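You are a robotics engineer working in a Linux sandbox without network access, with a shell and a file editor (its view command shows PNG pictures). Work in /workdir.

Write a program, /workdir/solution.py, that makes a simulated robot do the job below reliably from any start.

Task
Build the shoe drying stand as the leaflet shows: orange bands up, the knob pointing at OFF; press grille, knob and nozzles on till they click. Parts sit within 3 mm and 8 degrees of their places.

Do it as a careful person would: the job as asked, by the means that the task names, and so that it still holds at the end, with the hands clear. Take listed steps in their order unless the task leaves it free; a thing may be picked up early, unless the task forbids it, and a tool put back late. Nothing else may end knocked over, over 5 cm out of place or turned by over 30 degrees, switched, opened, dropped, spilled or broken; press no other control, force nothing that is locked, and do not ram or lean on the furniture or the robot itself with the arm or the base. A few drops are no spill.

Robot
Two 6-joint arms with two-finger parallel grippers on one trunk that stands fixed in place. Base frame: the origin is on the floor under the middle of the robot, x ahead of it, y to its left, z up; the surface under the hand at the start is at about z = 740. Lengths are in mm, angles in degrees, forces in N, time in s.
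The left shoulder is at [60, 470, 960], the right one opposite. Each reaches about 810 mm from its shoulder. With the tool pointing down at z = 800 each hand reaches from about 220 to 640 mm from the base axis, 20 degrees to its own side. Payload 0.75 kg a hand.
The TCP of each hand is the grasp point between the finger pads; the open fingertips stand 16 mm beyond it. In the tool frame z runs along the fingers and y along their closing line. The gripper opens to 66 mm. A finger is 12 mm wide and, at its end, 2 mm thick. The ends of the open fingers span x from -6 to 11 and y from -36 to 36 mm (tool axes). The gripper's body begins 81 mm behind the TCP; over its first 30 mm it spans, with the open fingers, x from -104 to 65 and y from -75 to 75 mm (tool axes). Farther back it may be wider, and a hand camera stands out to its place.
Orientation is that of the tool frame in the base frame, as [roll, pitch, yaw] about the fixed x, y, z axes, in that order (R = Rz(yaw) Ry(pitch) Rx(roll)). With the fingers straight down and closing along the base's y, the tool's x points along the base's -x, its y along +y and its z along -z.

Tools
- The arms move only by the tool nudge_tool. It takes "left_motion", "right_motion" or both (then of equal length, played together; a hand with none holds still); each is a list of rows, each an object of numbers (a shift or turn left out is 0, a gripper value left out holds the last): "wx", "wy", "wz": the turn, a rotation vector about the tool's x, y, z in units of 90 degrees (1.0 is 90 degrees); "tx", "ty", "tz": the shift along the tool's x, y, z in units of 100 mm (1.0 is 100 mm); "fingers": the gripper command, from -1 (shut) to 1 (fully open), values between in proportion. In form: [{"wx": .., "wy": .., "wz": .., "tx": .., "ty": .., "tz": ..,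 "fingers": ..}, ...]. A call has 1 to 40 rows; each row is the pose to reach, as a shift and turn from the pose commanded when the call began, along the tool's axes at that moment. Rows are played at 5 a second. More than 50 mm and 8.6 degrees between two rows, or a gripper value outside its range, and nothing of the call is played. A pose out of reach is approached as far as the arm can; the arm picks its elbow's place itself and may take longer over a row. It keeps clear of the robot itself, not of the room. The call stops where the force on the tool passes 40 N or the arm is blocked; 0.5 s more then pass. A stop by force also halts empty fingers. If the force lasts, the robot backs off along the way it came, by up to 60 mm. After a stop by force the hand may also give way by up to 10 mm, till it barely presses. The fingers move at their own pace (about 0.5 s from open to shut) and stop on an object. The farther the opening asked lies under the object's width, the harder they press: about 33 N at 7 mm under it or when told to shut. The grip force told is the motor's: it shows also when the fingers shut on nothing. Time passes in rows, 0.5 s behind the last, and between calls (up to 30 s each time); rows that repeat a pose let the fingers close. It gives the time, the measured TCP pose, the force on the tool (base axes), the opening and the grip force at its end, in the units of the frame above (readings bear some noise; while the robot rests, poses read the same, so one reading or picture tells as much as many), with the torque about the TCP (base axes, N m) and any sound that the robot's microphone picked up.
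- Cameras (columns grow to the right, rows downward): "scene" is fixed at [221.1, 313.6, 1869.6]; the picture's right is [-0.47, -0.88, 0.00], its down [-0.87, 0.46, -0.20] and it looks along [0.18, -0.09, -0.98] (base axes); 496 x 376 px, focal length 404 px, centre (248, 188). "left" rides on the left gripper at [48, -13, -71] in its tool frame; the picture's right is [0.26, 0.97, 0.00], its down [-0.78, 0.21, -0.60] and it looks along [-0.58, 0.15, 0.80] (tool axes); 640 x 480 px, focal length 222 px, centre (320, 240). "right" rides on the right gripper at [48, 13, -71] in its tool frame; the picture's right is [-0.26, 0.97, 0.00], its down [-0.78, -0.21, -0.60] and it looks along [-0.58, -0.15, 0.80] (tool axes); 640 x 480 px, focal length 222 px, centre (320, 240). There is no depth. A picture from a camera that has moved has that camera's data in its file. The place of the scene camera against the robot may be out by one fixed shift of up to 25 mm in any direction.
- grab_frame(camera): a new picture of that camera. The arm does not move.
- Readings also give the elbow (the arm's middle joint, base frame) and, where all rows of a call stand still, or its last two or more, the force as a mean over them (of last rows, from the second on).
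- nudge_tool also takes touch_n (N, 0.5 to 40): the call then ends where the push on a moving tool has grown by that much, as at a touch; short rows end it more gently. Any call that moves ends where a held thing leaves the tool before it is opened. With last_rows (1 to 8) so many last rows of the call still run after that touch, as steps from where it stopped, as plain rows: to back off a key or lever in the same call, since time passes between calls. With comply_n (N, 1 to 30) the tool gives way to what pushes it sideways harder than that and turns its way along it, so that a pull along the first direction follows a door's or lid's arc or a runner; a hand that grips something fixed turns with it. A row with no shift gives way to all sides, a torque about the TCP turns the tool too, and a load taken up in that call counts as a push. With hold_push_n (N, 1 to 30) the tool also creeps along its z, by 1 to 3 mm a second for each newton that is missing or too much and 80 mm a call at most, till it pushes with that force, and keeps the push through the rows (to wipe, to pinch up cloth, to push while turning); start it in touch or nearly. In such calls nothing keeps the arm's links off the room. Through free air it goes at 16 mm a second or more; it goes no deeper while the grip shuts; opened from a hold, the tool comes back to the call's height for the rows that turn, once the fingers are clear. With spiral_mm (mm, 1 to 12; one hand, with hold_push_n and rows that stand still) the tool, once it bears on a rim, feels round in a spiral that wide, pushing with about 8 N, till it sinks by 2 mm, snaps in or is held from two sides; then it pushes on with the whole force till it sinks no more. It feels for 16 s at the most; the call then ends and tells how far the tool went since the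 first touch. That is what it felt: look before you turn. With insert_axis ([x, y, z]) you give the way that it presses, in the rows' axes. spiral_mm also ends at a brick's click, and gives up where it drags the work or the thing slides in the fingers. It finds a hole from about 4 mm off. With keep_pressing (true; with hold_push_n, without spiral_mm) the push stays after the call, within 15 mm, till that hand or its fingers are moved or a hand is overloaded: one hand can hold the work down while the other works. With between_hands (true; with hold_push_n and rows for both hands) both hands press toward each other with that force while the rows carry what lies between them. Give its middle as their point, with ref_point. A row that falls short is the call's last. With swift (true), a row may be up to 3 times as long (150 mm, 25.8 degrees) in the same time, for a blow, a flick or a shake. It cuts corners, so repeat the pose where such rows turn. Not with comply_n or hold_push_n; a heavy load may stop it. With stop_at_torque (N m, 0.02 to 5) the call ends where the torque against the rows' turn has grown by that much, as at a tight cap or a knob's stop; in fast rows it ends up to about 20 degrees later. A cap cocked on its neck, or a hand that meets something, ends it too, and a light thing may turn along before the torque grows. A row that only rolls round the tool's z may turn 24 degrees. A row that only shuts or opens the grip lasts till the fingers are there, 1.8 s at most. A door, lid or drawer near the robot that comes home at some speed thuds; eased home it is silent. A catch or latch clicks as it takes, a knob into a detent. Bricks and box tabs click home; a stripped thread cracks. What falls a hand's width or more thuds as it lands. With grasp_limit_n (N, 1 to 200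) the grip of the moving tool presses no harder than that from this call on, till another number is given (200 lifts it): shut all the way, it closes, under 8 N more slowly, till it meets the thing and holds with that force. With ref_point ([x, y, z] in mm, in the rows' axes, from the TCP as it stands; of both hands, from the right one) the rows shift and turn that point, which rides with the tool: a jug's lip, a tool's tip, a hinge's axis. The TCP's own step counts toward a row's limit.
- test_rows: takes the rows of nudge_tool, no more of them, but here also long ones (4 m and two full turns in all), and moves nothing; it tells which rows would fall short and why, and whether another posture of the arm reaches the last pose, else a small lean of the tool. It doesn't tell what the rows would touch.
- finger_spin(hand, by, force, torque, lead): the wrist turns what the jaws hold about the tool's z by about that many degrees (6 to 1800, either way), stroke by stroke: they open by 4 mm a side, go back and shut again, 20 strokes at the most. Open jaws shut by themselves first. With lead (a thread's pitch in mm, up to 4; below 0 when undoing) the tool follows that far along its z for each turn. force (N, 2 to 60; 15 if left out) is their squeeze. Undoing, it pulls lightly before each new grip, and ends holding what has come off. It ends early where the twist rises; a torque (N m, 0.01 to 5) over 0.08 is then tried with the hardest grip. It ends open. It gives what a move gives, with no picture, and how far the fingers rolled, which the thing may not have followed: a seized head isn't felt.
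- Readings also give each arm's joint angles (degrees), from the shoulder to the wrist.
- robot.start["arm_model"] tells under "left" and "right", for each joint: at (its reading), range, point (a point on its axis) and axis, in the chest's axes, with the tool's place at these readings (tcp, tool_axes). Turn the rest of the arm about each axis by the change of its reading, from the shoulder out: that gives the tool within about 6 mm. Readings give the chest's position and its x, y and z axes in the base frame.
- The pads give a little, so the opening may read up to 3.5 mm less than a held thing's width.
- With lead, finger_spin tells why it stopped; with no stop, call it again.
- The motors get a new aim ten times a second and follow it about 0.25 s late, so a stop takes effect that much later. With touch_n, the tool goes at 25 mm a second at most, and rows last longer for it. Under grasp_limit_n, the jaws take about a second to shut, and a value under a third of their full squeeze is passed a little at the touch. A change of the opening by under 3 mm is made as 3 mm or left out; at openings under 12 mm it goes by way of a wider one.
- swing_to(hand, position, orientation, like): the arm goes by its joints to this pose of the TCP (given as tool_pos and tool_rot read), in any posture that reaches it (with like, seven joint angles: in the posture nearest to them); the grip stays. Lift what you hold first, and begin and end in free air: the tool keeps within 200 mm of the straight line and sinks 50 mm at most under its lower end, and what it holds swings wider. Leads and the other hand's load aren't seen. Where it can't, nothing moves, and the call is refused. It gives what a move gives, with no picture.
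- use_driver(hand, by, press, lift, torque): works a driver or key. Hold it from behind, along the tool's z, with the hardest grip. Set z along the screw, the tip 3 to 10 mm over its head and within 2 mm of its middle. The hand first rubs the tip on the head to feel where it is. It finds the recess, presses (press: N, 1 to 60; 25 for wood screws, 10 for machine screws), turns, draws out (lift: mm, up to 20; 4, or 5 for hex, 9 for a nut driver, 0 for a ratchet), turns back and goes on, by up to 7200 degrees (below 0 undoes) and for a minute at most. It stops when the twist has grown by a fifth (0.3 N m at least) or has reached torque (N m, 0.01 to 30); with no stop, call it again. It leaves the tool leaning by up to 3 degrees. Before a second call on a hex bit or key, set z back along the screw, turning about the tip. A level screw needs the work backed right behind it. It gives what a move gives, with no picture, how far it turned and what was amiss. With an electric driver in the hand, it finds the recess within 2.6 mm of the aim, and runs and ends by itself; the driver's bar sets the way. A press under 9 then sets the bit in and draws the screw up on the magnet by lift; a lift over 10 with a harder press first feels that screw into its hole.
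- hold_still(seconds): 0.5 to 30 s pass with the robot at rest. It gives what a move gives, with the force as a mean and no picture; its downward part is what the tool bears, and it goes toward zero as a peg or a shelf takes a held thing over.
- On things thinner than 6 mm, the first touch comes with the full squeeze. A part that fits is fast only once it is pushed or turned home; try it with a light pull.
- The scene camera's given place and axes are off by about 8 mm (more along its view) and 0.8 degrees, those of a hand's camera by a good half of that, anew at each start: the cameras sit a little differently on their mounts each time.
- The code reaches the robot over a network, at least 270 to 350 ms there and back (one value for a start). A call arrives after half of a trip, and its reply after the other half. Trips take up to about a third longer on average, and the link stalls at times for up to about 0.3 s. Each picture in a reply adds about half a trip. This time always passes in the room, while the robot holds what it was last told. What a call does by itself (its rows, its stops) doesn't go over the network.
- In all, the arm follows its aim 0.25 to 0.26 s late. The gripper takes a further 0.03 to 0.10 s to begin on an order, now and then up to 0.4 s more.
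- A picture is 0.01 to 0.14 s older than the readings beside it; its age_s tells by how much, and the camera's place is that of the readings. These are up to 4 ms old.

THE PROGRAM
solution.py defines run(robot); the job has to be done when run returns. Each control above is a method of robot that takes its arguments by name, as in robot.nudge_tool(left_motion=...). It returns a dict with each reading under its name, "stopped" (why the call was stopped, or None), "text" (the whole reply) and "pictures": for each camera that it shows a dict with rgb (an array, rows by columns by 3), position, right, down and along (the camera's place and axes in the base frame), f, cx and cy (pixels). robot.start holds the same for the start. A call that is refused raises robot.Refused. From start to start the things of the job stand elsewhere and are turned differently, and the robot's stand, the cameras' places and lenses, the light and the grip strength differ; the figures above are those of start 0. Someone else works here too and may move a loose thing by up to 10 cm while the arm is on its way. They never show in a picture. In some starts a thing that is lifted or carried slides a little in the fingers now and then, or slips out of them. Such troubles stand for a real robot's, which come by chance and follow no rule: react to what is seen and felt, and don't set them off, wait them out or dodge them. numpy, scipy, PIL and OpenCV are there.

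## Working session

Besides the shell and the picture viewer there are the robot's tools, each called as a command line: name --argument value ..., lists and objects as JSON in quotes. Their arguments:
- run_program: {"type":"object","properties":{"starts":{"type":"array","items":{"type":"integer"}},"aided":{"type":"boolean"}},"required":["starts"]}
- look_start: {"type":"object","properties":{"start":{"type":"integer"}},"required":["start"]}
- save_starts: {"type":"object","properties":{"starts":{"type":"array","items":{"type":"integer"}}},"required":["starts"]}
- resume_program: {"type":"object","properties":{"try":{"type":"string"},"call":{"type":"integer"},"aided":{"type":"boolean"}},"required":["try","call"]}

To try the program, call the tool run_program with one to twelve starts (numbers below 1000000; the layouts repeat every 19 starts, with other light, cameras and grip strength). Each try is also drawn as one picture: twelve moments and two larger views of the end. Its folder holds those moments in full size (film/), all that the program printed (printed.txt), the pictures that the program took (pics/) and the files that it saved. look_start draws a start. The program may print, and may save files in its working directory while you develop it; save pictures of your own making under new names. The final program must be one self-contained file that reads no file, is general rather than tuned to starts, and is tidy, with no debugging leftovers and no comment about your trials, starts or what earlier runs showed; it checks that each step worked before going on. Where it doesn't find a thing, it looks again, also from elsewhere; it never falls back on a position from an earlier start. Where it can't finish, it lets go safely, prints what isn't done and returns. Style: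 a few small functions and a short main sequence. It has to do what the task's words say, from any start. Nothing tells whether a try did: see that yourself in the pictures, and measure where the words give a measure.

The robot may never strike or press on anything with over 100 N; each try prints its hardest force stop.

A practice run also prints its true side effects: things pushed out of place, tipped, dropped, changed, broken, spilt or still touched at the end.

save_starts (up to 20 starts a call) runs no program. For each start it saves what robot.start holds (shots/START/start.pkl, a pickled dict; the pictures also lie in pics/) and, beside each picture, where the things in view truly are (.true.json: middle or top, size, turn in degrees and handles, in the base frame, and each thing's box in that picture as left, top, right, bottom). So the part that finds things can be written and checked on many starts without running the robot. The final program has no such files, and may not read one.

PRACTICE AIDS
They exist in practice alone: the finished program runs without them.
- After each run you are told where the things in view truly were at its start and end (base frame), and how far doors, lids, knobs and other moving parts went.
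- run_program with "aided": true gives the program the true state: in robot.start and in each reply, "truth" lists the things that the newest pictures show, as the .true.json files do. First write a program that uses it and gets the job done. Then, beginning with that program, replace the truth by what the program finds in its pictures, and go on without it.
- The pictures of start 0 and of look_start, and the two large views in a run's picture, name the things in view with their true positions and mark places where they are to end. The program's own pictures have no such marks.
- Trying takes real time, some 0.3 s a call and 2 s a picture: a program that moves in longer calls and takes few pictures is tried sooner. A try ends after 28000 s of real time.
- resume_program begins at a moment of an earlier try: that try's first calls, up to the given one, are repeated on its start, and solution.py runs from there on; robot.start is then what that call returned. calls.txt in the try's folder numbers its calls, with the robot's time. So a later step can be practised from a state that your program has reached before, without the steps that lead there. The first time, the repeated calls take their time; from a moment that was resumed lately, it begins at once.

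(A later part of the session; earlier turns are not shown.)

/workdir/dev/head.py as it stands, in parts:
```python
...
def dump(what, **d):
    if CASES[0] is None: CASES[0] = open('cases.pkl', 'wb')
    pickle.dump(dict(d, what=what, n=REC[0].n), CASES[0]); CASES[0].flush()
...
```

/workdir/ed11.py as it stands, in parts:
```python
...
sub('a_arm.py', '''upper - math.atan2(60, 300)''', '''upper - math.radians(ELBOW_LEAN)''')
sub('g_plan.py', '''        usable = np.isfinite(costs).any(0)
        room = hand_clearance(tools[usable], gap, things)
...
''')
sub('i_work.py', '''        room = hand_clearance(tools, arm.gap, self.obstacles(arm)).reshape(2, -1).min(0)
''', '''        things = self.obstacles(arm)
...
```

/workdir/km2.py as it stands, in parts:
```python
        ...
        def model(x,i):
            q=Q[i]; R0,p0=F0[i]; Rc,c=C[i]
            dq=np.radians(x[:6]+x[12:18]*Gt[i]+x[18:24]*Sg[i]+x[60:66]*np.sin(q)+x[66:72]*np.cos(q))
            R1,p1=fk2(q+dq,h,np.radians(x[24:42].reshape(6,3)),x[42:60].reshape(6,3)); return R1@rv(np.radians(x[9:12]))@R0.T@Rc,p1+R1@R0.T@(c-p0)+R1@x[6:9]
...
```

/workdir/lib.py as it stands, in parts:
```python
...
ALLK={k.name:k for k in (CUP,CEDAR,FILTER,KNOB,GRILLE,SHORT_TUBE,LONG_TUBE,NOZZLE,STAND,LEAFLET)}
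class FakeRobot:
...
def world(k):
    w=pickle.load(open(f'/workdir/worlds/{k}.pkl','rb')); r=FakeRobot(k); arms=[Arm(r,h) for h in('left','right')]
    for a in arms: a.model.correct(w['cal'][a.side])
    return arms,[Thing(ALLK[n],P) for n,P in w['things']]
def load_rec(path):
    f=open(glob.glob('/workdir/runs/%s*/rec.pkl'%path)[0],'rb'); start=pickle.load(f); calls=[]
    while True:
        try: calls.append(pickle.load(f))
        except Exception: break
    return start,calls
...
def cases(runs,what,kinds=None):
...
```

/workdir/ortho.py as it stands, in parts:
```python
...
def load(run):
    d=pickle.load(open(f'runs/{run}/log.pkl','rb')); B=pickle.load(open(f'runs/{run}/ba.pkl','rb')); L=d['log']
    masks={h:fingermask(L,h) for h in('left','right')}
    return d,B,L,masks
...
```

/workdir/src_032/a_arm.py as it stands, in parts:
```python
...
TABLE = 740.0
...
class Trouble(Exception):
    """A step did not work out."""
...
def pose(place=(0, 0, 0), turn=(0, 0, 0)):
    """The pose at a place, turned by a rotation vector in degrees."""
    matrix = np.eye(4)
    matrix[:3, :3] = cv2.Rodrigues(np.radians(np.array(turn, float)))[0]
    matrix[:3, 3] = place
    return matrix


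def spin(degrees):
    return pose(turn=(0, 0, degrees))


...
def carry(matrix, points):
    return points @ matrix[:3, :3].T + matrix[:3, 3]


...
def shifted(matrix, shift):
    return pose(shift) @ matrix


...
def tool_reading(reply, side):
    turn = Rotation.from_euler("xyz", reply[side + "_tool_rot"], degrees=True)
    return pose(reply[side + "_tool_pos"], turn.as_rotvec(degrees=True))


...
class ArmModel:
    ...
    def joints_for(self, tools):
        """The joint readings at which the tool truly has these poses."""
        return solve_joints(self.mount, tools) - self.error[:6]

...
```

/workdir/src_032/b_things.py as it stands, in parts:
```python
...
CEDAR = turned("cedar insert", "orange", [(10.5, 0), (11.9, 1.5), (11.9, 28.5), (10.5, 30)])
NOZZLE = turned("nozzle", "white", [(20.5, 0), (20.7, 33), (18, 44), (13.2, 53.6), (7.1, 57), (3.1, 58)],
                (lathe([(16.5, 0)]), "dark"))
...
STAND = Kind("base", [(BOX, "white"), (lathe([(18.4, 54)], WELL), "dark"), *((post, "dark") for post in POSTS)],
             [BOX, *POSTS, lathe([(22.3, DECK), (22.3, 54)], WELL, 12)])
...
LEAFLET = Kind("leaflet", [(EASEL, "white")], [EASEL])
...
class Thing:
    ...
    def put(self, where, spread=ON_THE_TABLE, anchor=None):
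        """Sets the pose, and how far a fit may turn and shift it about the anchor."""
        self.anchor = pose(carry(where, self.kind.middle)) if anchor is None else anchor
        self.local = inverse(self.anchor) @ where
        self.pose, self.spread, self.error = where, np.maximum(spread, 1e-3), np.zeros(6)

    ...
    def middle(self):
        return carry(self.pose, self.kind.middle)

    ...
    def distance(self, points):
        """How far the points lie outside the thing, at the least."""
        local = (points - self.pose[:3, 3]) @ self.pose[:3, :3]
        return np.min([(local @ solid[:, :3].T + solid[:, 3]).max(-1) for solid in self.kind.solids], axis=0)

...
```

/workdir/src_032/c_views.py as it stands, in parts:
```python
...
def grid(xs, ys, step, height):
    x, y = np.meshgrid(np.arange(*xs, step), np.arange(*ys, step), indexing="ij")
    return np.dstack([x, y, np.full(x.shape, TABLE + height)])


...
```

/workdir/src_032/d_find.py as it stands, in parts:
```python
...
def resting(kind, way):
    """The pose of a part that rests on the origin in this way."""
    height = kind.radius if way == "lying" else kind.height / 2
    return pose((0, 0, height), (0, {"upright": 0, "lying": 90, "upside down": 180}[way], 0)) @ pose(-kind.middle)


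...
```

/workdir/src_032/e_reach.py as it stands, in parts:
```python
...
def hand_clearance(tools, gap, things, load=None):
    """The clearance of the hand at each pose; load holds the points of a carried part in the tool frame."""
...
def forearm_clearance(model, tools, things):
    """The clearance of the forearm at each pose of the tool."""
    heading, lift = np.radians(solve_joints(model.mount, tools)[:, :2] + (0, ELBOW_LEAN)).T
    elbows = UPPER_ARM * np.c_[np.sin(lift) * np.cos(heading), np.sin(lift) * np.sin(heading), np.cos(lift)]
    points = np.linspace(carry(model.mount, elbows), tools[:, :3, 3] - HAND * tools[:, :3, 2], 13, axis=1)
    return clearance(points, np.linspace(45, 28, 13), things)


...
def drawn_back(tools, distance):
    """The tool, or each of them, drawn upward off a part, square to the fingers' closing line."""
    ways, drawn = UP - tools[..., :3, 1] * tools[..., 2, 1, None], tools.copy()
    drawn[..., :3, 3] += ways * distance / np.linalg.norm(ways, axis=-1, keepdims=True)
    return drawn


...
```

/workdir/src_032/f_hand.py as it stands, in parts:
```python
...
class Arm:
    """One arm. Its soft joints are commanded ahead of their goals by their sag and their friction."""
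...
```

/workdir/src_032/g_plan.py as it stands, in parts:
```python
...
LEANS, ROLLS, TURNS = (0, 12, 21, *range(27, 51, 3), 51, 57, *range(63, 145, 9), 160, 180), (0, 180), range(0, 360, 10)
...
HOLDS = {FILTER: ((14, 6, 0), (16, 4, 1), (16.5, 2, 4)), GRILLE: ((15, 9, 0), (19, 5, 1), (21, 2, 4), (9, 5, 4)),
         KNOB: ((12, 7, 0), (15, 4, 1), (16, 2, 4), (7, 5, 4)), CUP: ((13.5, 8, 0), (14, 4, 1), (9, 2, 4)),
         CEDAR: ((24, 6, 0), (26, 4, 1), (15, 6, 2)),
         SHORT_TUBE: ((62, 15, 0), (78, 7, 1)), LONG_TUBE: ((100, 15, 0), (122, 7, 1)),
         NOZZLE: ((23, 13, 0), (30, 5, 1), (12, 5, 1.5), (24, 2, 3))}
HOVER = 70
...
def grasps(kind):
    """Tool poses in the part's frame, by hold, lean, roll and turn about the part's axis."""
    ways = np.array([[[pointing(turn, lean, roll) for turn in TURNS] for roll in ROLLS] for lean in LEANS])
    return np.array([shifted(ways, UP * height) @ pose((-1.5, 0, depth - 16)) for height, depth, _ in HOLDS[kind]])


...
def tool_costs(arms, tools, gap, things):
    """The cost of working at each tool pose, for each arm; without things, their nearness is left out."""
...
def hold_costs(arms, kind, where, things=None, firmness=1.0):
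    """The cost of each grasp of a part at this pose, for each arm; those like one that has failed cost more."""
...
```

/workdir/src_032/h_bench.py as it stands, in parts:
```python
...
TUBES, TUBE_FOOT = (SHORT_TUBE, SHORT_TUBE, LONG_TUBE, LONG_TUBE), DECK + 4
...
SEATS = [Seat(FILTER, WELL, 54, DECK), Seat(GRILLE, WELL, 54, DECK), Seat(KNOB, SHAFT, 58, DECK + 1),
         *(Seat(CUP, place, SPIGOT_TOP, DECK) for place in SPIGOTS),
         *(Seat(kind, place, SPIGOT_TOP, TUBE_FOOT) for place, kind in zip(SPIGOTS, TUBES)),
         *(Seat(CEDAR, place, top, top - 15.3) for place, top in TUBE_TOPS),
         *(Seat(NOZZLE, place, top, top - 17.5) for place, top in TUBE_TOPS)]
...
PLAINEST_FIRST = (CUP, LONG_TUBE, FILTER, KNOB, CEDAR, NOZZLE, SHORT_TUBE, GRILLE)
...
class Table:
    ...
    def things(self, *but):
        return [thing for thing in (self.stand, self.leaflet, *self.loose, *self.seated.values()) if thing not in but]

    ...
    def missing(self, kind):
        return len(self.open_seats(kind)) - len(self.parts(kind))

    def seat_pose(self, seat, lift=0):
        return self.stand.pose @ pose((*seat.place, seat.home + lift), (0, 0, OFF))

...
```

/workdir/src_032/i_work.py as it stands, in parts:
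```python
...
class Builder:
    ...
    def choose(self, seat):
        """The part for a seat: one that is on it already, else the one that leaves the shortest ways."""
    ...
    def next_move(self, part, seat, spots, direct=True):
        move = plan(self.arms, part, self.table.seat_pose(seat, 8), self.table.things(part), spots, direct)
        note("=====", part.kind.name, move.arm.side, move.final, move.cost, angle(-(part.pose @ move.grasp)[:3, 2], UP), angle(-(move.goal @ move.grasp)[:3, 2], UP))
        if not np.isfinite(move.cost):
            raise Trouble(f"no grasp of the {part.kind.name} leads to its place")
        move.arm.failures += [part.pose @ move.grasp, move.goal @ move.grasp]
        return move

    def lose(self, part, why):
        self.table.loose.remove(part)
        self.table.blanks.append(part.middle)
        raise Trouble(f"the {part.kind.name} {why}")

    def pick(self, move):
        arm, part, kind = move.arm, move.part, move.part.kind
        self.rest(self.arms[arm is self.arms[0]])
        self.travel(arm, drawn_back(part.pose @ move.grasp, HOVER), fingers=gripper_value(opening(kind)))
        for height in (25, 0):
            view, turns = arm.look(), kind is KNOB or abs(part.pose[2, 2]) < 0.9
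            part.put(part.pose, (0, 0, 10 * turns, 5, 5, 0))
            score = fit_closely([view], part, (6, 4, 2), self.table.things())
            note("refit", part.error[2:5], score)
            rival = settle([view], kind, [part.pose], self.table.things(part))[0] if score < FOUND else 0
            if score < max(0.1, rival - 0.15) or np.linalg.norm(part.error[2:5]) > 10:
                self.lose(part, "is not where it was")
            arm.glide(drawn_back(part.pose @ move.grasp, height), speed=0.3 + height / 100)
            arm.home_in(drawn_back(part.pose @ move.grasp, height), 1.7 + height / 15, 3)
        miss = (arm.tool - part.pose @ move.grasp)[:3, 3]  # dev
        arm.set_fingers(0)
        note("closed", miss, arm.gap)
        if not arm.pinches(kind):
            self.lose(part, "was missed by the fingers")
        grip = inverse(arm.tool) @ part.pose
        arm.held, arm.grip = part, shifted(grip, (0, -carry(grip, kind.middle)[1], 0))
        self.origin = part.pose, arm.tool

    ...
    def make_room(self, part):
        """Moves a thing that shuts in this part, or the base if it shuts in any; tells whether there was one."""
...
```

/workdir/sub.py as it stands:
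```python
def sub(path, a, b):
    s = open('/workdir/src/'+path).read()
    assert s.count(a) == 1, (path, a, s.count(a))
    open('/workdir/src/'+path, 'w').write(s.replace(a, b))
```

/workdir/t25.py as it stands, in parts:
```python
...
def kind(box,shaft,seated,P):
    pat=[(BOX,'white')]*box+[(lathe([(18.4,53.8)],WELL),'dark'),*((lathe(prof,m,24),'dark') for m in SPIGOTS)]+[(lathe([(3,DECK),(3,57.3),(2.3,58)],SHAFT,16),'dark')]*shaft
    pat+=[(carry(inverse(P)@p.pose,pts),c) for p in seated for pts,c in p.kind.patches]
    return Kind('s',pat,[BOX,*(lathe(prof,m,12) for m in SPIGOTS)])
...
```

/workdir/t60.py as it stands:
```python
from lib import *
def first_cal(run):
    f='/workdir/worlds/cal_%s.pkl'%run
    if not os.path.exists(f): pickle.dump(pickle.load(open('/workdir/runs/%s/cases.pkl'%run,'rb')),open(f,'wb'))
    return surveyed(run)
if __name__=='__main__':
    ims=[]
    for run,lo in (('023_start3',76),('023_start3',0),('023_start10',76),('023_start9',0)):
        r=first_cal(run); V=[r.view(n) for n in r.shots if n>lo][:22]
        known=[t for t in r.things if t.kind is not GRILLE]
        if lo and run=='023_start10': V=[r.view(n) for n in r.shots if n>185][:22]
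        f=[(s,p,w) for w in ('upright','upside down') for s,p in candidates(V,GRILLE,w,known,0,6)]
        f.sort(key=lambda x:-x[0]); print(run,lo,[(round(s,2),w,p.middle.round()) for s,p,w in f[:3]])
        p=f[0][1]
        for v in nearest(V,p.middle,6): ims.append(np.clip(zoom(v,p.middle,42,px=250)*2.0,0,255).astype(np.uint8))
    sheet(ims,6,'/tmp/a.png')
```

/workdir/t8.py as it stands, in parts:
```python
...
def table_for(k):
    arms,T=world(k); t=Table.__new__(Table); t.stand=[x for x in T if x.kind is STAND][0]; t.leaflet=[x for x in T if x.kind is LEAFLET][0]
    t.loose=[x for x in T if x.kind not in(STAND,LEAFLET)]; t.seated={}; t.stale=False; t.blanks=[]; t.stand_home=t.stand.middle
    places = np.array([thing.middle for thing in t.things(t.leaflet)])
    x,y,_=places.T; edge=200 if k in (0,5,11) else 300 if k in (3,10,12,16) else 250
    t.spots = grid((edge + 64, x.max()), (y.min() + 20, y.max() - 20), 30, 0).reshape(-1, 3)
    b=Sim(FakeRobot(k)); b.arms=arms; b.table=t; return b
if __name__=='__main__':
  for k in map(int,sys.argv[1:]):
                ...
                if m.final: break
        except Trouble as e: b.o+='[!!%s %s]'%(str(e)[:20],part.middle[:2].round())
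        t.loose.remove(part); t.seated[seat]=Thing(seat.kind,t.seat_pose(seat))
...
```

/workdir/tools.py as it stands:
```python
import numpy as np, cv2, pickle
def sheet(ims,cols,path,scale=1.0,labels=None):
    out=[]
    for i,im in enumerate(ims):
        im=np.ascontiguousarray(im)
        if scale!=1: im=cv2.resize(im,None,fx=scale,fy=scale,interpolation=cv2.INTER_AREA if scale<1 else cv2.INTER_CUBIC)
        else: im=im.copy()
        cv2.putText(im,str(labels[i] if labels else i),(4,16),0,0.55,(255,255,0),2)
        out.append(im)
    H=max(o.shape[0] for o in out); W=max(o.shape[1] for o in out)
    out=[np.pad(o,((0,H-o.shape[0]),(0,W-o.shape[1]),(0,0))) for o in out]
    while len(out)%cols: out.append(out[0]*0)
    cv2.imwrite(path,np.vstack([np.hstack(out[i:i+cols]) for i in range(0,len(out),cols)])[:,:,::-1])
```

View /workdir/runs/033_start86/film.png

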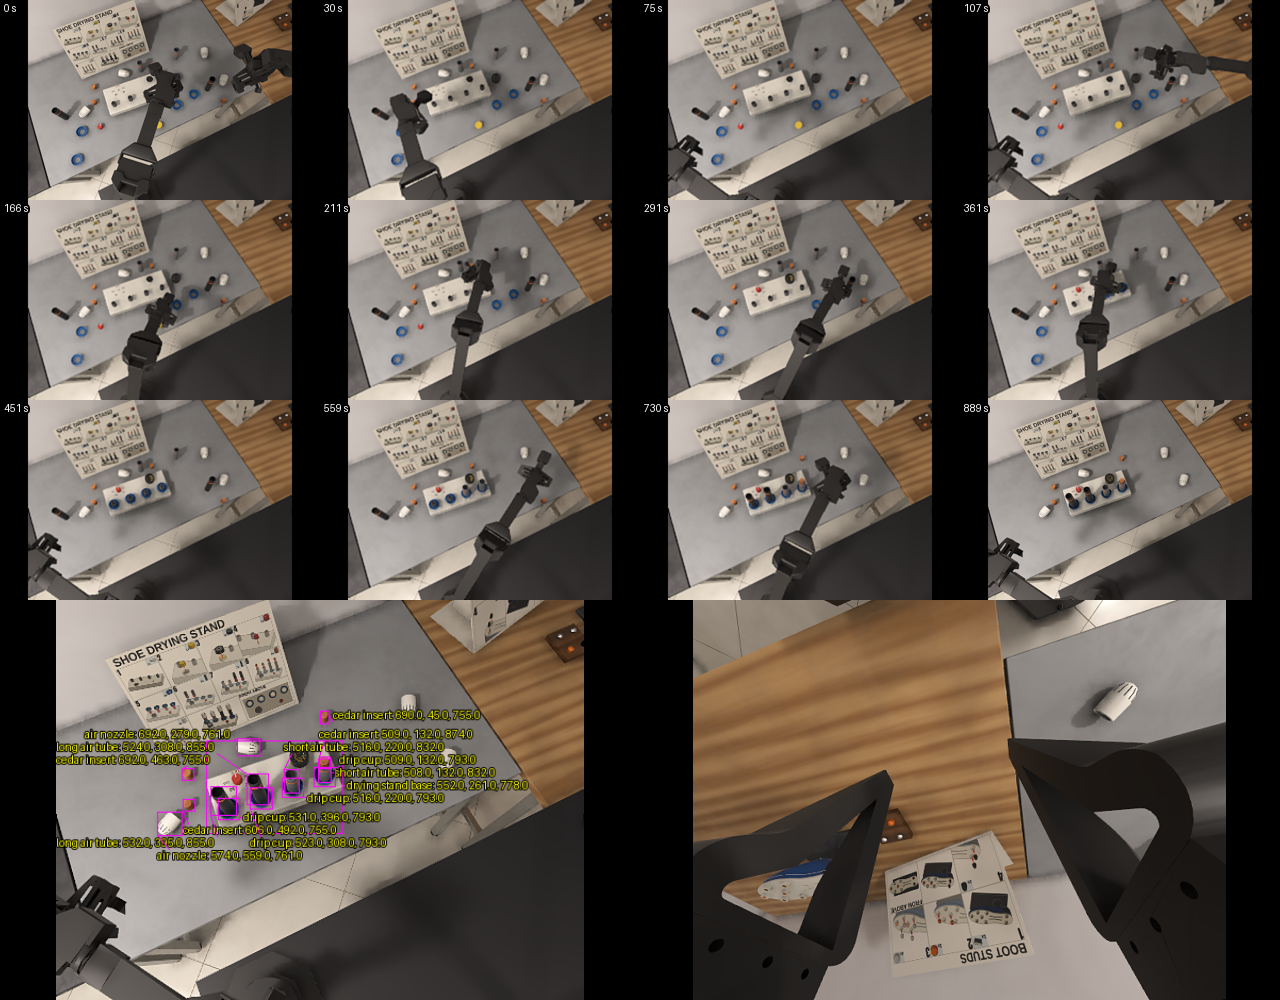

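```bash
cd /workdir && sed -n 90,130p lib.py; cat > t79.py <<'EOF'
from t60 import *
run='033_start86'; r=first_cal(run)
cs=[]
f=open('/workdir/runs/%s/cases.pkl'%run,'rb')
while True:
    try: cs.append(pickle.load(f))
    except EOFError: break
c=[c for c in cs if c['what']=='seat'][-1]
T=[Thing(ALLK[n],P) for n,P in c['things']]
print([(t.kind.name,t.middle.round().tolist()) for t in T])
arms=[Arm(FakeRobot(10),s) for s in('left','right')]
for a in arms: a.model=r.models[a.side]
P=pose((690,45,TABLE))
tools=(P@grasps(CEDAR)).reshape(-1,4,4); idx=np.array(list(np.ndindex(grasps(CEDAR).shape[:-2])))
ok=(tools[:,2,2]<0.05)&(abs(tools[:,2,1])<0.7); tools=tools[ok]; idx=idx[ok]
for a in arms:
    free=tool_costs([a],tools,40,None)[0]; u=np.isfinite(free); print(a.side,u.sum(),free.min(),'reach at all',np.isfinite(a.model.joints_for(tools)).all(1).sum())
    if not u.any(): continue
    h=hand_clearance(tools[u],40,T); fo=forearm_clearance(a.model,tools[u],T)
    for i in np.argsort(-np.minimum(h,fo))[:8]:
        t=tools[u][i]; who=min(T,key=lambda x:min(hand_clearance(t[None],40,[x])[0],forearm_clearance(a.model,t[None],[x])[0]))
        print(HOLDS[CEDAR][idx[u][i][0]],LEANS[idx[u][i][1]],ROLLS[idx[u][i][2]],TURNS[idx[u][i][3]],'cost %.1f hand %.1f fore %.1f'%(free[u][i],h[i],fo[i]),who.kind.name,a.model.joints_for(t).round())
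EOF
python t79.py | cut -c1-900
```

```text
    M={s:ArmModel(start,s) for s in ('left','right')}; gap={'left':66,'right':66}; G={}
    for i,(n,kw,r) in enumerate(calls,1):
        for h in gap:
            if h+'_finger_gap' in r: gap[h]=r[h+'_finger_gap']
        if n=='grab_frame': G[i]=gap[kw['camera']]
    def view(n):
        nm,kw,r=calls[n-1]; return View(r['pictures'][kw['camera']],M[kw['camera']],G[n])
    first=sorted(G)[:18 if run<"021" else 22]
    if not os.path.exists(f):
        t=Table([view(n) for n in first]); pickle.dump(dict(cal={s:M[s].error for s in M},things=[(x.kind.name,x.pose) for x in t.things()]),open(f,'wb'))
        M={s:ArmModel(start,s) for s in ('left','right')}
    d=pickle.load(open(f,'rb'))
    for s in M: M[s].correct(d['cal'][s])
    class R: pass
    r=R(); r.view=view; r.models=M; r.things=[Thing(ALLK[n],P) for n,P in d['things']]; r.shots=sorted(G); r.first=first; r.calls=calls; r.start=start
    return r
def hand_cases(runs,kinds=None):
    for run in runs:
        r=surveyed(run)
        for c in pickle.load(open('/workdir/worlds/hand_%s.pkl'%run,'rb')):
            if kinds and ALLK[c['kind']] not in kinds: continue
            c=dict(c,run=run,view=r.view(c['n']),K=ALLK[c['kind']],T=[Thing(ALLK[n],P) for n,P in c['things']],model=r.models[c['side']]); yield c
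def zoom2(view,part,others,mm,px=300,reach=3):
    p=part.middle; im=zoom(view,p,mm,[part],px=px)
    u,z=view.project(p); r=mm*view.focal/z; s=px/(2*r); pt=lambda U:(((U-u)*s+px/2)*16).astype(np.int32)
    cs=cv2.findContours(view.clear,cv2.RETR_LIST,cv2.CHAIN_APPROX_NONE)[0]
    cv2.polylines(im,[pt(c[:,0].astype(float)) for c in cs],True,(255,0,255),1,cv2.LINE_AA,4)
    S=sight(view,part,reach,others)
    if S:
        for q in pt(S.pixels): cv2.circle(im,tuple(map(int,q)),22,(255,255,0),-1,cv2.LINE_AA,4)
    return im
R20=['020_start%d'%k for k in (19,22,26,29,35)]
def cases(runs,what,kinds=None):
    for d in sorted(sum((glob.glob('/workdir/runs/%s*/cases.pkl'%r) for r in runs),[])):
        run=d.split('/')[-2]; f=open(d,'rb'); C=[]
        while True:
            try: C.append(pickle.load(f))
            except Exception: break
        if not os.path.exists('/workdir/worlds/cal_%s.pkl'%run): pickle.dump(C[0],open('/workdir/worlds/cal_%s.pkl'%run,'wb'))
        r=surveyed(run)
        for c in C:
[('base', [544.0, 270.0, 778.0]), ('leaflet', [764.0, 320.0, 869.0]), ('cedar insert', [681.0, 475.0, 755.0]), ('cedar insert', [595.0, 503.0, 755.0]), ('nozzle', [607.0, -179.0, 761.0]), ('nozzle', [562.0, 569.0, 761.0]), ('nozzle', [411.0, -190.0, 761.0]), ('nozzle', [683.0, 290.0, 761.0]), ('filter', [578.0, 180.0, 795.0]), ('grille', [578.0, 180.0, 797.0]), ('knob', [591.0, 355.0, 796.0]), ('drip cup', [502.0, 141.0, 793.0]), ('drip cup', [509.0, 229.0, 793.0]), ('drip cup', [516.0, 317.0, 793.0]), ('drip cup', [522.0, 404.0, 793.0]), ('short tube', [502.0, 141.0, 832.0]), ('short tube', [509.0, 229.0, 832.0]), ('long tube', [516.0, 317.0, 855.0]), ('long tube', [522.0, 404.0, 855.0]), ('cedar insert', [502.0, 141.0, 874.0])]
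left 0 inf reach at all 219
right 0 inf reach at all 0
```

```bash
cd /workdir && sed -i 's/P=pose((690,45,TABLE))/P=pose((683,55,TABLE))/' t79.py && cat >> t79.py <<'EOF'
a=arms[0]; J=a.model.joints_for(tools); u=np.isfinite(J).all(1); Jh=a.model.joints_for(drawn_back(tools,HOVER))
h=hand_clearance(tools[u],40,T); fo=forearm_clearance(a.model,tools[u],T)
print('all reachable')
for i in np.argsort(-np.minimum(h,fo))[:14]:
    t=tools[u][i]; who=min(T,key=lambda x:min(hand_clearance(t[None],40,[x])[0],forearm_clearance(a.model,t[None],[x])[0]))
    print(HOLDS[CEDAR][idx[u][i][0]],LEANS[idx[u][i][1]],ROLLS[idx[u][i][2]],TURNS[idx[u][i][3]],'hand %.1f fore %.1f'%(h[i],fo[i]),who.kind.name,J[u][i].round(),Jh[u][i].round())
print(a.model.ranges)
EOF
python t79.py | cut -c1-200 | tail -n +2
```

```text
left 7 5.874282564427913 reach at all 302
(26, 4, 1) 57 0 320 cost 6.4 hand -14.5 fore -0.8 base [-32.  68.  47. -47.   7.  46.]
(24, 6, 0) 57 0 320 cost 6.8 hand -17.6 fore -4.2 base [-32.  69.  46. -45.   7.  44.]
(26, 4, 1) 51 180 320 cost 7.5 hand -18.1 fore 3.3 base [ -32.   70.   41.  -23.   16. -158.]
(26, 4, 1) 51 180 330 cost 8.2 hand -18.1 fore -9.7 base [-35.  69.  41.   9.  15. 164.]
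(26, 4, 1) 57 180 340 cost 5.9 hand -32.9 fore -27.0 cedar insert [-38.  70.  45.  55.  14. 111.]
(26, 4, 1) 63 0 340 cost 6.2 hand -38.3 fore -28.4 short tube [ -38.   70.   49.   88.   13. -102.]
(26, 4, 1) 63 180 340 cost 6.2 hand -74.7 fore -28.0 base [-38.  70.  49.  90.  13.  76.]
right 0 inf reach at all 0
all reachable
(26, 4, 1) 42 0 330 hand 5.0 fore 7.8 base [-35.  81.  12.   1.  41.  -8.] [-35.  75.  12.   1.  48.  -8.]
(26, 4, 1) 42 0 320 hand 5.0 fore 19.4 base [-32.  81.  12. -10.  42.   9.] [-32.  75.  12. -10.  48.   8.]
(24, 6, 0) 42 0 320 hand 2.8 fore 17.2 base [-32.  82.  12. -10.  41.   9.] [-32.  75.  12. -10.  48.   8.]
(24, 6, 0) 42 0 330 hand 1.6 fore 4.6 base [-35.  82.  12.   1.  41.  -8.] [-35.  75.  12.   1.  48.  -8.]
(26, 4, 1) 45 0 320 hand 0.6 fore 18.1 base [-32.  75.  26. -13.  31.  12.] [-32.  68.  28. -12.  37.  10.]
(26, 4, 1) 45 0 330 hand -0.1 fore 7.6 base [-35.  75.  27.   3.  30. -10.] [-35.  67.  29.   2.  36.  -9.]
(26, 4, 1) 45 0 340 hand -0.1 fore 3.6 base [-37.  79.  18.  16.  37. -29.] [-37.  71.  21.  14.  42. -26.]
(26, 4, 1) 45 0 310 hand -0.1 fore 15.5 base [-30.  82.  12. -24.  41.  28.] [-30.  76.  12. -21.  47.  25.]
(26, 4, 1) 48 0 350 hand 0.8 fore -0.4 cedar insert [-40.  83.  12.  28.  42. -46.] [-40.  76.  12.  25.  48. -41.]
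(26, 4, 1) 63 0 0 hand -0.9 fore 21.6 base [-44.  87.  12.  58.  42. -77.] [-44.  73.  27.  59.  41. -79.]
(26, 4, 1) 51 0 350 hand -1.1 fore -0.7 short tube [-40.  79.  22.  35.  35. -54.] [-40.  70.  27.  32.  39. -50.]
(24, 6, 0) 45 0 320 hand -1.4 fore 14.3 base [-32.  77.  24. -13.  32.  12.] [-32.  69.  26. -12.  37.  10.]
(24, 6, 0) 45 0 310 hand -2.2 fore 12.4 base [-30.  82.  12. -24.  41.  28.] [-30.  76.  12. -22.  47.  25.]
(24, 6, 0) 63 0 0 hand -2.5 fore 20.6 base [-44.  87.  12.  58.  41. -78.] [-44.  74.  25.  58.  41. -78.]
[[-174.8 -103.8    2.2 -174.8 -104.8 -174.8]
 [ 174.8   69.8  177.8  174.8  125.8  174.8]]
```

```bash
cd /workdir && cat > t80.py <<'EOF'
from lib import *
import re
for lg in sorted(glob.glob('runs/0[23]*/log.txt')):
    run=lg.split('/')[1]
    if run[:3] in('023','024','025','028','029') or run[:3]<'021': continue
    L=open(lg).read().split('\n'); hits=[i for i,l in enumerate(L) if 'not where it was' in l]
    if not hits: continue
    i=hits[0]; n=int(L[i].split()[0]); kind=L[i].split('the ')[1].split(' is')[0]
    nl=sum('refit' in l for l in L[i-2:i])
    f=open(lg.replace('log.txt','cases.pkl'),'rb'); C=[]
    while True:
        try: C.append(pickle.load(f))
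        except Exception: break
    before=[c for c in C if c['n']<=n][-1]; after=[c for c in C if c['n']>n+50]
    pos=lambda c:[carry(P,ALLK[k].middle) for k,P in c['things'] if k==kind and P[2,3]<TABLE+30]
    a=pos(before); b=pos(after[0]) if after else []
    if after and after[0]['what']=='hand' and after[0]['kind']==kind:
        s,calls=load_rec(run); m=[int(l.split()[0]) for l in L[i:] if ' closed ' in l][0]; side=after[0]['side']; b.append(np.array(calls[m-1][2][side+'_tool_pos']))
    old=[p for p in a if all(math.dist(p[:2],q[:2])>28 for q in b)]; new=[q for q in b if all(math.dist(p[:2],q[:2])>28 for p in a)]
    sh=lambda p:min(math.dist(p[:2],(60,470)),math.dist(p[:2],(60,-470)))
    print(run,int(run.split('start')[1])%19,kind,'look',nl,[(p[:2].round().tolist(),round(sh(p))) for p in old],'->',[(p[:2].round().tolist(),round(sh(p))) for p in new],[round(math.dist(p[:2],q[:2])) for p in old for q in new],flush=True)
EOF
python t80.py | cut -c1-200
```

```text
Traceback (most recent call last):
  File "/workdir/t80.py", line 10, in <module>
    f=open(lg.replace('log.txt','cases.pkl'),'rb'); C=[]
FileNotFoundError: [Errno 2] No such file or directory: 'runs/021_start20/cases.pkl'
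```

```bash
cd /workdir && sed -i "s/run\[:3\]<'021'/run[:3]<'022'/" t80.py && python t80.py | cut -c1-200
```

```text
Traceback (most recent call last):
  File "/workdir/t80.py", line 10, in <module>
    f=open(lg.replace('log.txt','cases.pkl'),'rb'); C=[]
FileNotFoundError: [Errno 2] No such file or directory: 'runs/022_start23/cases.pkl'
```

```bash
cd /workdir && sed -i "s/run\[:3\]<'022'/run[:3]<'026'/" t80.py && python t80.py | cut -c1-200
```

```text
026_start39 1 cedar insert look 1 [([410.0, 112.0], 501)] -> [([369.0, 195.0], 414)] [93]
026_start48 10 drip cup look 2 [([395.0, 104.0], 496)] -> [([382.0, -7.0], 564)] [112]
026_start50 12 filter look 2 [] -> [([345.0, -47.0], 510)] []
027_start40 2 filter look 2 [([467.0, 442.0], 407)] -> [([399.0, 383.0], 350)] [90]
027_start49 11 filter look 2 [] -> [([276.0, 45.0], 477)] []
027_start54 16 cedar insert look 1 [([387.0, 531.0], 333)] -> [([444.0, 531.0], 389)] [57]
030_start53 15 filter look 2 [([490.0, 477.0], 430)] -> [([422.0, 436.0], 364)] [79]
030_start59 2 grille look 2 [([598.0, 449.0], 538)] -> [([651.0, 530.0], 594)] [97]
030_start61 4 nozzle look 1 [] -> [] []
031_start62 5 grille look 2 [([292.0, 137.0], 406)] -> [([250.0, 214.0], 319)] [88]
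031_start64 7 cedar insert look 2 [([320.0, 283.0], 320)] -> [([309.0, 216.0], 356)] [68]
031_start66 9 nozzle look 1 [] -> [] []
031_start67 10 nozzle look 2 [] -> [([351.0, -9.0], 545)] []
031_start72 15 nozzle look 1 [] -> [([320.0, -13.0], 525)] []
032_start74 17 filter look 2 [([378.0, 157.0], 446)] -> [([384.0, 97.0], 494)] [61]
032_start84 8 filter look 2 [([435.0, -89.0], 535)] -> [([516.0, -72.0], 605)] [83]
033_start86 10 cedar insert look 2 [([681.0, 475.0], 621), ([665.0, 131.0], 694), ([595.0, 503.0], 536)] -> [] []
033_start87 11 grille look 1 [([304.0, 388.0], 258)] -> [([248.0, 352.0], 222)] [67]
033_start91 15 drip cup look 2 [([523.0, -199.0], 537)] -> [([452.0, -263.0], 444)] [95]
033_start94 18 cedar insert look 2 [([569.0, -127.0], 613)] -> [([527.0, -186.0], 547)] [72]
033_start95 0 filter look 2 [([599.0, 79.0], 666)] -> [([509.0, 42.0], 620)] [97]
```

```bash
cd /workdir && cat > t81.py <<'EOF'
from t8 import *
rng=np.random.default_rng(int(sys.argv[1])); out=[]
for k in map(int,sys.argv[2:]):
    b=table_for(k); t=b.table; allp=list(t.loose)
    for seat in SEATS:
        part=b.choose(seat); kind=part.kind; fixed=t.things(*t.loose)
        if kind not in TUBES:
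          sh=lambda p:min(math.dist(p[:2],(60,470)),math.dist(p[:2],(60,-470)))
          for i in range(10):
            for _ in range(40):
                a=rng.uniform(0,6.283); d=rng.uniform(55,100); P=shifted(part.pose,(d*math.cos(a),d*math.sin(a),0)); m=carry(P,kind.middle)
                if m[0]>240 and min(x.distance(carry(P,kind.corners)).min() for x in t.things(part))>12: break
            else: continue
            if sh(m)<560 and t.stand.distance(m)>130 and t.leaflet.distance(m)>130: out.append((k,kind.name,P,0,0,0)); continue
            c=hold_costs(b.arms,kind,P,fixed).min(); bare=free=0
            if c>15:
                bare=hold_costs(b.arms,kind,P,[t.stand,t.leaflet]).min(); free=hold_costs(b.arms,kind,P).min()
                print(k,kind.name,part.middle[:2].round(),'->',m[:2].round(),'sh %.0f now %.0f bare %.0f free %.0f'%(sh(m),c,bare,free),'base %.0f leaflet %.0f'%(t.stand.distance(m),t.leaflet.distance(m)),flush=True)
            out.append((k,kind.name,P,c,bare,free))
        t.loose.remove(part); t.seated[seat]=Thing(seat.kind,t.seat_pose(seat))
pickle.dump(out,open('/tmp/mv%s.pkl'%sys.argv[1],'wb')); print('n',len(out))
EOF
(python t81.py 0 0 1 2 3 4 5 6 7 8 9 > /tmp/p1.txt 2>&1 &); sleep 2; timeout 560 python t81.py 1 10 11 12 13 14 15 16 17 18 > /tmp/p2.txt 2>&1; sleep 15; cat /tmp/p1.txt /tmp/p2.txt | cut -c1-150 | head -150
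```

```text
3 nozzle [649.  47.] -> [693. -41.] sh 765 now inf bare inf free inf base 146 leaflet 98
3 nozzle [649.  47.] -> [715. 114.] sh 746 now inf bare inf free 7 base 77 leaflet 70
3 nozzle [649.  47.] -> [729.  79.] sh 775 now inf bare inf free inf base 91 leaflet 60
6 cedar insert [647. 124.] -> [696.  96.] sh 737 now inf bare 5 free 5 base 129 leaflet 42
6 cedar insert [647. 124.] -> [706. 113.] sh 738 now inf bare 5 free 5 base 140 leaflet 32
6 cedar insert [647. 124.] -> [673.  44.] sh 747 now 15 bare 8 free 8 base 112 leaflet 66
6 nozzle [530.  36.] -> [624.  27.] sh 717 now 16 bare 16 free 11 base 127 leaflet 113
6 nozzle [530.  36.] -> [629.  21.] sh 725 now inf bare inf free 10 base 133 leaflet 110
9 knob [608.  23.] -> [680.  28.] sh 762 now inf bare inf free inf base 92 leaflet 46
9 knob [608.  23.] -> [667.  28.] sh 751 now inf bare inf free inf base 79 leaflet 58
9 knob [608.  23.] -> [694. -18.] sh 779 now inf bare inf free inf base 106 leaflet 33
9 knob [608.  23.] -> [652.  61.] sh 720 now 29 bare 29 free 3 base 64 leaflet 71
10 cedar insert [671. 120.] -> [666.  36.] sh 746 now 21 bare 21 free 5 base 58 leaflet 103
10 cedar insert [671. 120.] -> [698.  69.] sh 753 now inf bare inf free 6 base 87 leaflet 75
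10 cedar insert [671. 120.] -> [745.  83.] sh 787 now inf bare inf free inf base 133 leaflet 34
10 nozzle [692. 280.] -> [731. 238.] sh 710 now 15 bare 10 free 7 base 105 leaflet 50
10 nozzle [692. 280.] -> [661. 212.] sh 654 now 30 bare 30 free 2 base 38 leaflet 110
10 nozzle [692. 280.] -> [736. 233.] sh 716 now 15 bare 12 free 8 base 110 leaflet 45
10 nozzle [692. 280.] -> [732. 229.] sh 714 now 22 bare 11 free 8 base 107 leaflet 48
10 nozzle [692. 280.] -> [670. 195.] sh 669 now 21 bare 21 free 3 base 48 leaflet 102
12 knob [685. 126.] -> [645. 191.] sh 648 now 26 bare 26 free 0 base 26 leaflet 129
12 knob [685. 126.] -> [757.  61.] sh 808 now inf bare inf free inf base 124 leaflet 31
12 knob [685. 126.] -> [704.  46.] sh 772 now inf bare inf free inf base 70 leaflet 77
12 knob [685. 126.] -> [688.  44.] sh 759 now inf bare inf free inf base 54 leaflet 91
12 knob [685. 126.] -> [753. 149.] sh 764 now inf bare inf free inf base 129 leaflet 35
12 nozzle [745. 448.] -> [833. 465.] sh 773 now inf bare inf free inf base 242 leaflet 107
12 nozzle [745. 448.] -> [835. 421.] sh 777 now inf bare inf free inf base 240 leaflet 63
12 nozzle [ 676. -126.] -> [ 772. -118.] sh 794 now inf bare inf free inf base 120 leaflet 56
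12 nozzle [ 676. -126.] -> [ 744. -111.] sh 773 now inf bare inf free inf base 93 leaflet 49
12 nozzle [ 676. -126.] -> [ 722. -168.] sh 727 now 16 bare 16 free 11 base 139 leaflet 106
12 nozzle [ 676. -126.] -> [ 736. -119.] sh 761 now inf bare inf free inf base 92 leaflet 57
12 nozzle [ 676. -126.] -> [740. -56.] sh 796 now inf bare inf free inf base 95 leaflet 52
15 nozzle [746. 608.] -> [798. 665.] sh 764 now inf bare inf free inf base 303 leaflet 126
15 nozzle [746. 608.] -> [820. 604.] sh 772 now inf bare inf free inf base 244 leaflet 68
15 nozzle [746. 608.] -> [818. 654.] sh 780 now inf bare inf free inf base 293 leaflet 117
16 nozzle [686. 190.] -> [652. 127.] sh 684 now 26 bare 9 free 3 base 56 leaflet 120
16 nozzle [686. 190.] -> [701.  91.] sh 744 now inf bare inf free inf base 107 leaflet 80
16 nozzle [686. 190.] -> [729. 147.] sh 743 now inf bare inf free 14 base 133 leaflet 52
16 nozzle [686. 190.] -> [719. 124.] sh 744 now inf bare inf free inf base 123 leaflet 62
16 nozzle [686. 190.] -> [664. 113.] sh 702 now inf bare 9 free 5 base 69 leaflet 110
16 nozzle [686. 190.] -> [649.  99.] sh 696 now inf bare 16 free 4 base 54 leaflet 124
n 1350
```

```bash
cd /workdir && cat > t82.py <<'EOF'
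from t8 import *
sh=lambda p:min(math.dist(p[:2],(60,470)),math.dist(p[:2],(60,-470)))
rows=[]
for k in range(19):
    arms,T=world(k); S=[x for x in T if x.kind is STAND][0]; L=[x for x in T if x.kind is LEAFLET][0]; P=[x for x in T if x.kind not in(STAND,LEAFLET)]
    gaps=[min(q.distance(carry(p.pose,p.kind.corners)).min() for q in P if q is not p) for p in P]
    gb=[S.distance(carry(p.pose,p.kind.corners)).min() for p in P]; gl=[L.distance(carry(p.pose,p.kind.corners)).min() for p in P]
    X=np.array([p.middle for p in P]); yaw=lambda t:round(math.degrees(math.atan2(t.pose[1,0],t.pose[0,0])))
    print(k,'base',S.middle[:2].round(),yaw(S),'leaf',L.pose[:2,3].round(),yaw(L),'x',X[:,0].min().round(),X[:,0].max().round(),'dy',(X[:,1].min()-S.middle[1]).round(),(X[:,1].max()-S.middle[1]).round(),'gap',np.sort(gaps)[::2][:3].round(),'base',np.sort(gb)[:3].round(),'leaf',np.sort(gl)[:2].round(),'sh',np.sort([sh(x) for x in X])[-3:].round())
    rows+=[(k,p.kind.name,*p.middle[:2],*(p.middle-S.middle)[:2]) for p in P]
im=np.full((1500,1500,3),255,np.uint8); col={'drip cup':(0,0,255),'cedar insert':(255,120,0),'filter':(200,200,0),'knob':(255,0,0),'grille':(0,0,0),'short tube':(0,160,0),'long tube':(0,255,255),'nozzle':(160,0,160)}
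for k,n,x,y,dx,dy in rows:
    cv2.circle(im,(int(950-y),int(850-x)),6,col[n],-1); cv2.circle(im,(int(750-dy),int(1100-dx)),6,col[n],-1)
cv2.rectangle(im,(750-170,1100-75),(750+170,1100+75),(0,0,0),1)
for y in(470,-470):
    for r in(700,750): cv2.circle(im,(950-y,850-60),r,(180,180,180),1)
cv2.imwrite('/tmp/a.png',cv2.resize(im[...,::-1],None,fx=.7,fy=.7,interpolation=cv2.INTER_AREA))
EOF
rm -f /tmp/a.png; python t82.py | cut -c1-200
```

```text
0 base [464. 271.] -91 leaf [676. 256.] -90 x 264.0 608.0 dy -444.0 468.0 gap [29. 31. 42.] base [33. 42. 42.] leaf [34. 51.] sh [610. 666. 676.]
1 base [525. 140.] -89 leaf [736. 128.] -92 x 294.0 674.0 dy -395.0 486.0 gap [35. 37. 38.] base [29. 32. 35.] leaf [ 38. 124.] sh [592. 597. 736.]
2 base [498. 207.] -95 leaf [724. 316.] -86 x 290.0 667.0 dy -452.0 539.0 gap [33. 36. 39.] base [42. 43. 51.] leaf [35. 76.] sh [623. 633. 658.]
3 base [563. 275.] -90 leaf [776. 232.] -86 x 327.0 704.0 dy -473.0 456.0 gap [29. 36. 41.] base [26. 27. 37.] leaf [43. 53.] sh [648. 714. 725.]
4 base [582. 221.] 74 leaf [728. 252.] -90 x 286.0 654.0 dy -434.0 526.0 gap [21. 30. 33.] base [47. 67. 68.] leaf [51. 85.] sh [594. 603. 666.]
5 base [447. 240.] 87 leaf [632. 236.] -84 x 278.0 612.0 dy -489.0 493.0 gap [27. 35. 37.] base [26. 27. 28.] leaf [41. 42.] sh [586. 640. 685.]
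6 base [484. 319.] -88 leaf [720. 248.] -84 x 300.0 793.0 dy -437.0 507.0 gap [30. 42. 46.] base [21. 36. 43.] leaf [45. 64.] sh [681. 725. 739.]
7 base [501. 234.] -93 leaf [720. 160.] -94 x 296.0 663.0 dy -463.0 455.0 gap [29. 32. 36.] base [21. 30. 37.] leaf [47. 52.] sh [639. 704. 708.]
8 base [577. 181.] -80 leaf [708. 120.] -92 x 298.0 634.0 dy -546.0 406.0 gap [23. 29. 34.] base [45. 56. 66.] leaf [ 63. 131.] sh [538. 614. 668.]
9 base [513. 225.] -90 leaf [732. 148.] -92 x 286.0 672.0 dy -446.0 484.0 gap [34. 34. 41.] base [20. 25. 40.] leaf [37. 69.] sh [623. 682. 707.]
10 base [552. 261.] 85 leaf [776. 304.] -90 x 312.0 692.0 dy -458.0 410.0 gap [33. 36. 42.] base [33. 37. 37.] leaf [50. 64.] sh [686. 704. 749.]
11 base [511. 277.] -104 leaf [652. 312.] -92 x 270.0 648.0 dy -486.0 458.0 gap [27. 35. 39.] base [49. 51. 70.] leaf [44. 98.] sh [568. 611. 662.]
12 base [550. 125.] -84 leaf [788. 148.] -90 x 399.0 745.0 dy -487.0 370.0 gap [20. 24. 30.] base [20. 30. 37.] leaf [50. 69.] sh [696. 706. 713.]
13 base [560. 129.] -71 leaf [720. 192.] -92 x 307.0 723.0 dy -478.0 473.0 gap [29. 33. 37.] base [32. 37. 52.] leaf [ 23. 115.] sh [537. 613. 664.]
14 base [560. 132.] 65 leaf [736. 108.] -92 x 272.0 623.0 dy -459.0 437.0 gap [28. 32. 32.] base [26. 64. 78.] leaf [103. 133.] sh [563. 588. 607.]
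15 base [529. 210.] -94 leaf [716. 336.] -96 x 314.0 746.0 dy -451.0 483.0 gap [27. 34. 38.] base [31. 35. 47.] leaf [37. 43.] sh [630. 632. 700.]
16 base [520. 114.] -92 leaf [780. 108.] -86 x 316.0 686.0 dy -456.0 420.0 gap [27. 28. 37.] base [35. 38. 45.] leaf [51. 58.] sh [619. 639. 686.]
17 base [513. 175.] -90 leaf [724. 168.] -90 x 287.0 656.0 dy -403.0 407.0 gap [35. 36. 38.] base [36. 36. 42.] leaf [37. 50.] sh [619. 630. 711.]
18 base [547.  79.] -92 leaf [724.  48.] -92 x 301.0 653.0 dy -402.0 572.0 gap [20. 34. 42.] base [17. 22. 39.] leaf [ 42. 110.] sh [578. 614. 674.]
```

View /tmp/a.png

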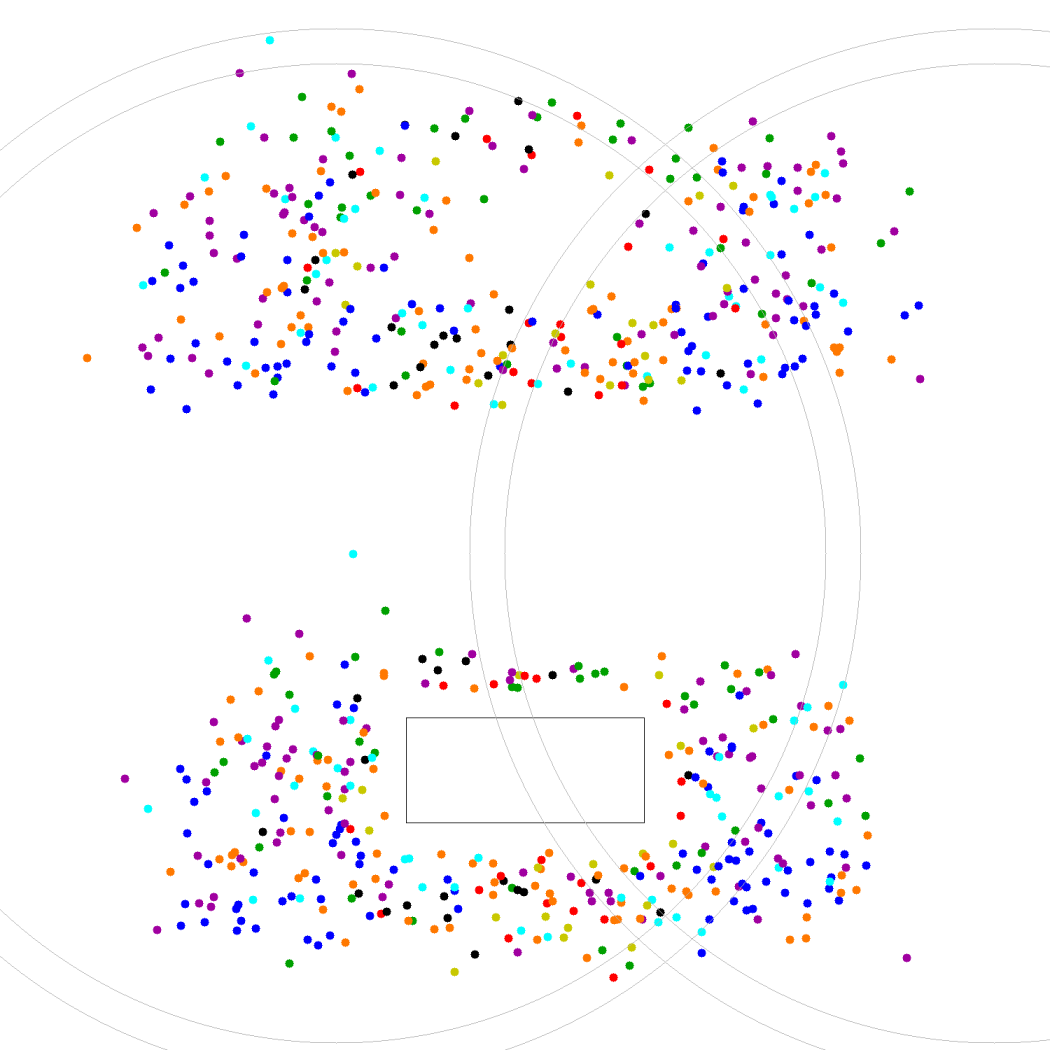

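```bash
cd /workdir && cat > ed13.py <<'EOF'
from sub import sub
sub('g_plan.py','zzzz','zzzz') if 0 else None
sub('i_work.py', '''            raise Trouble(f"no grasp of the {part.kind.name} leads to its place")
''', '''            self.lose(part, "cannot be taken to its place by any grasp")
''')
EOF
python ed13.py; cat > t83.py <<'EOF'
# planner simulation on synthetic layouts
from t8 import *
import io,contextlib
sh=lambda p:min(math.dist(p[:2],(60,470)),math.dist(p[:2],(60,-470)))
W=[world(k)[1] for k in range(19)]; get=lambda T,kind:[x for x in T if x.kind is kind]
def synth(seed):
    rng=np.random.default_rng(seed); k=int(rng.integers(19)); b=table_for(k); t=b.table
    edge=200 if k in (0,5,11) else 300 if k in (3,10,12,16) else 250
    for _ in range(100):
        S=get(W[rng.integers(19)],STAND)[0]; P=S.pose.copy(); P[:2,3]=t.stand.pose[:2,3]+rng.uniform(-20,20,2)*(1,2); P=P@spin(180*(rng.random()<.3))
        if t.leaflet.distance(carry(P,STAND.corners)).min()>35: t.stand.put(P); break
    t.stand_home=t.stand.middle; t.loose=[]
    for seat in sorted(SEATS,key=lambda s:rng.random()):
        kind=seat.kind
        while True:
            T=W[rng.integers(19)]; ps=get(T,kind); p=ps[rng.integers(len(ps))]
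            m=p.middle-get(T,STAND)[0].middle+t.stand.middle+np.r_[rng.uniform(-25,25,2),0]
            q=Thing(kind,pose((m[0],m[1],TABLE),(0,0,rng.uniform(0,360)))@resting(kind,'lying' if kind is NOZZLE else 'upright')); C=carry(q.pose,kind.corners)
            if m[0]>edge+55 and sh(m)<(745 if kind in TUBES else 715) and t.stand.distance(C).min()>19 and t.leaflet.distance(C).min()>30 and all(o.distance(C).min()>22 for o in t.loose): break
        t.loose.append(q)
    x,y,_=np.array([thing.middle for thing in t.things(t.leaflet)]).T
    t.spots=grid((edge+64,x.max()),(y.min()+20,y.max()-20),30,0).reshape(-1,3)
    return b
def simulate(b):
    t=b.table
    for seat in SEATS:
        part=b.choose(seat)
        try:
            while b.make_room(part): b.o+='*'; part=b.choose(seat)
            for rep in range(6):
                m=b.next_move(part,seat,t.spots); m.arm.failures.clear(); b.pick(m); m.part.put(m.goal)
                if m.final: break
            else: b.o+='[!! loop]'
        except Trouble as e: b.o+='[!!%s %s]'%(str(e)[:40],part.middle[:2].round())
        if part in t.loose: t.loose.remove(part)
        t.seated[seat]=Thing(seat.kind,t.seat_pose(seat))
        for kind in PLAINEST_FIRST:
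            if t.missing(kind)>0: return
if __name__=='__main__':
  for seed in map(int,sys.argv[1:]):
    b=synth(seed); t0=time.time(); buf=io.StringIO(); S=b.table.stand; head='base %s yaw %.0f'%(S.middle[:2].round(),math.degrees(math.atan2(S.pose[1,0],S.pose[0,0])))
    with contextlib.redirect_stdout(buf): simulate(b)
    print('SEED',seed,'%.0fs'%(time.time()-t0),head,b.o); print(buf.getvalue(),end='',flush=True)
EOF
python -c "import lib"; (python t83.py $(seq 0 2 59) > /tmp/s1.txt 2>&1 &); sleep 3; (python t83.py $(seq 1 2 59) > /tmp/s2.txt 2>&1 &) ; sleep 560; cat /tmp/s1.txt /tmp/s2.txt | grep -c SEED
```

```text
23
```

```bash
sleep 570; cat /tmp/s1.txt /tmp/s2.txt | grep -c SEED
```

```text
46
```

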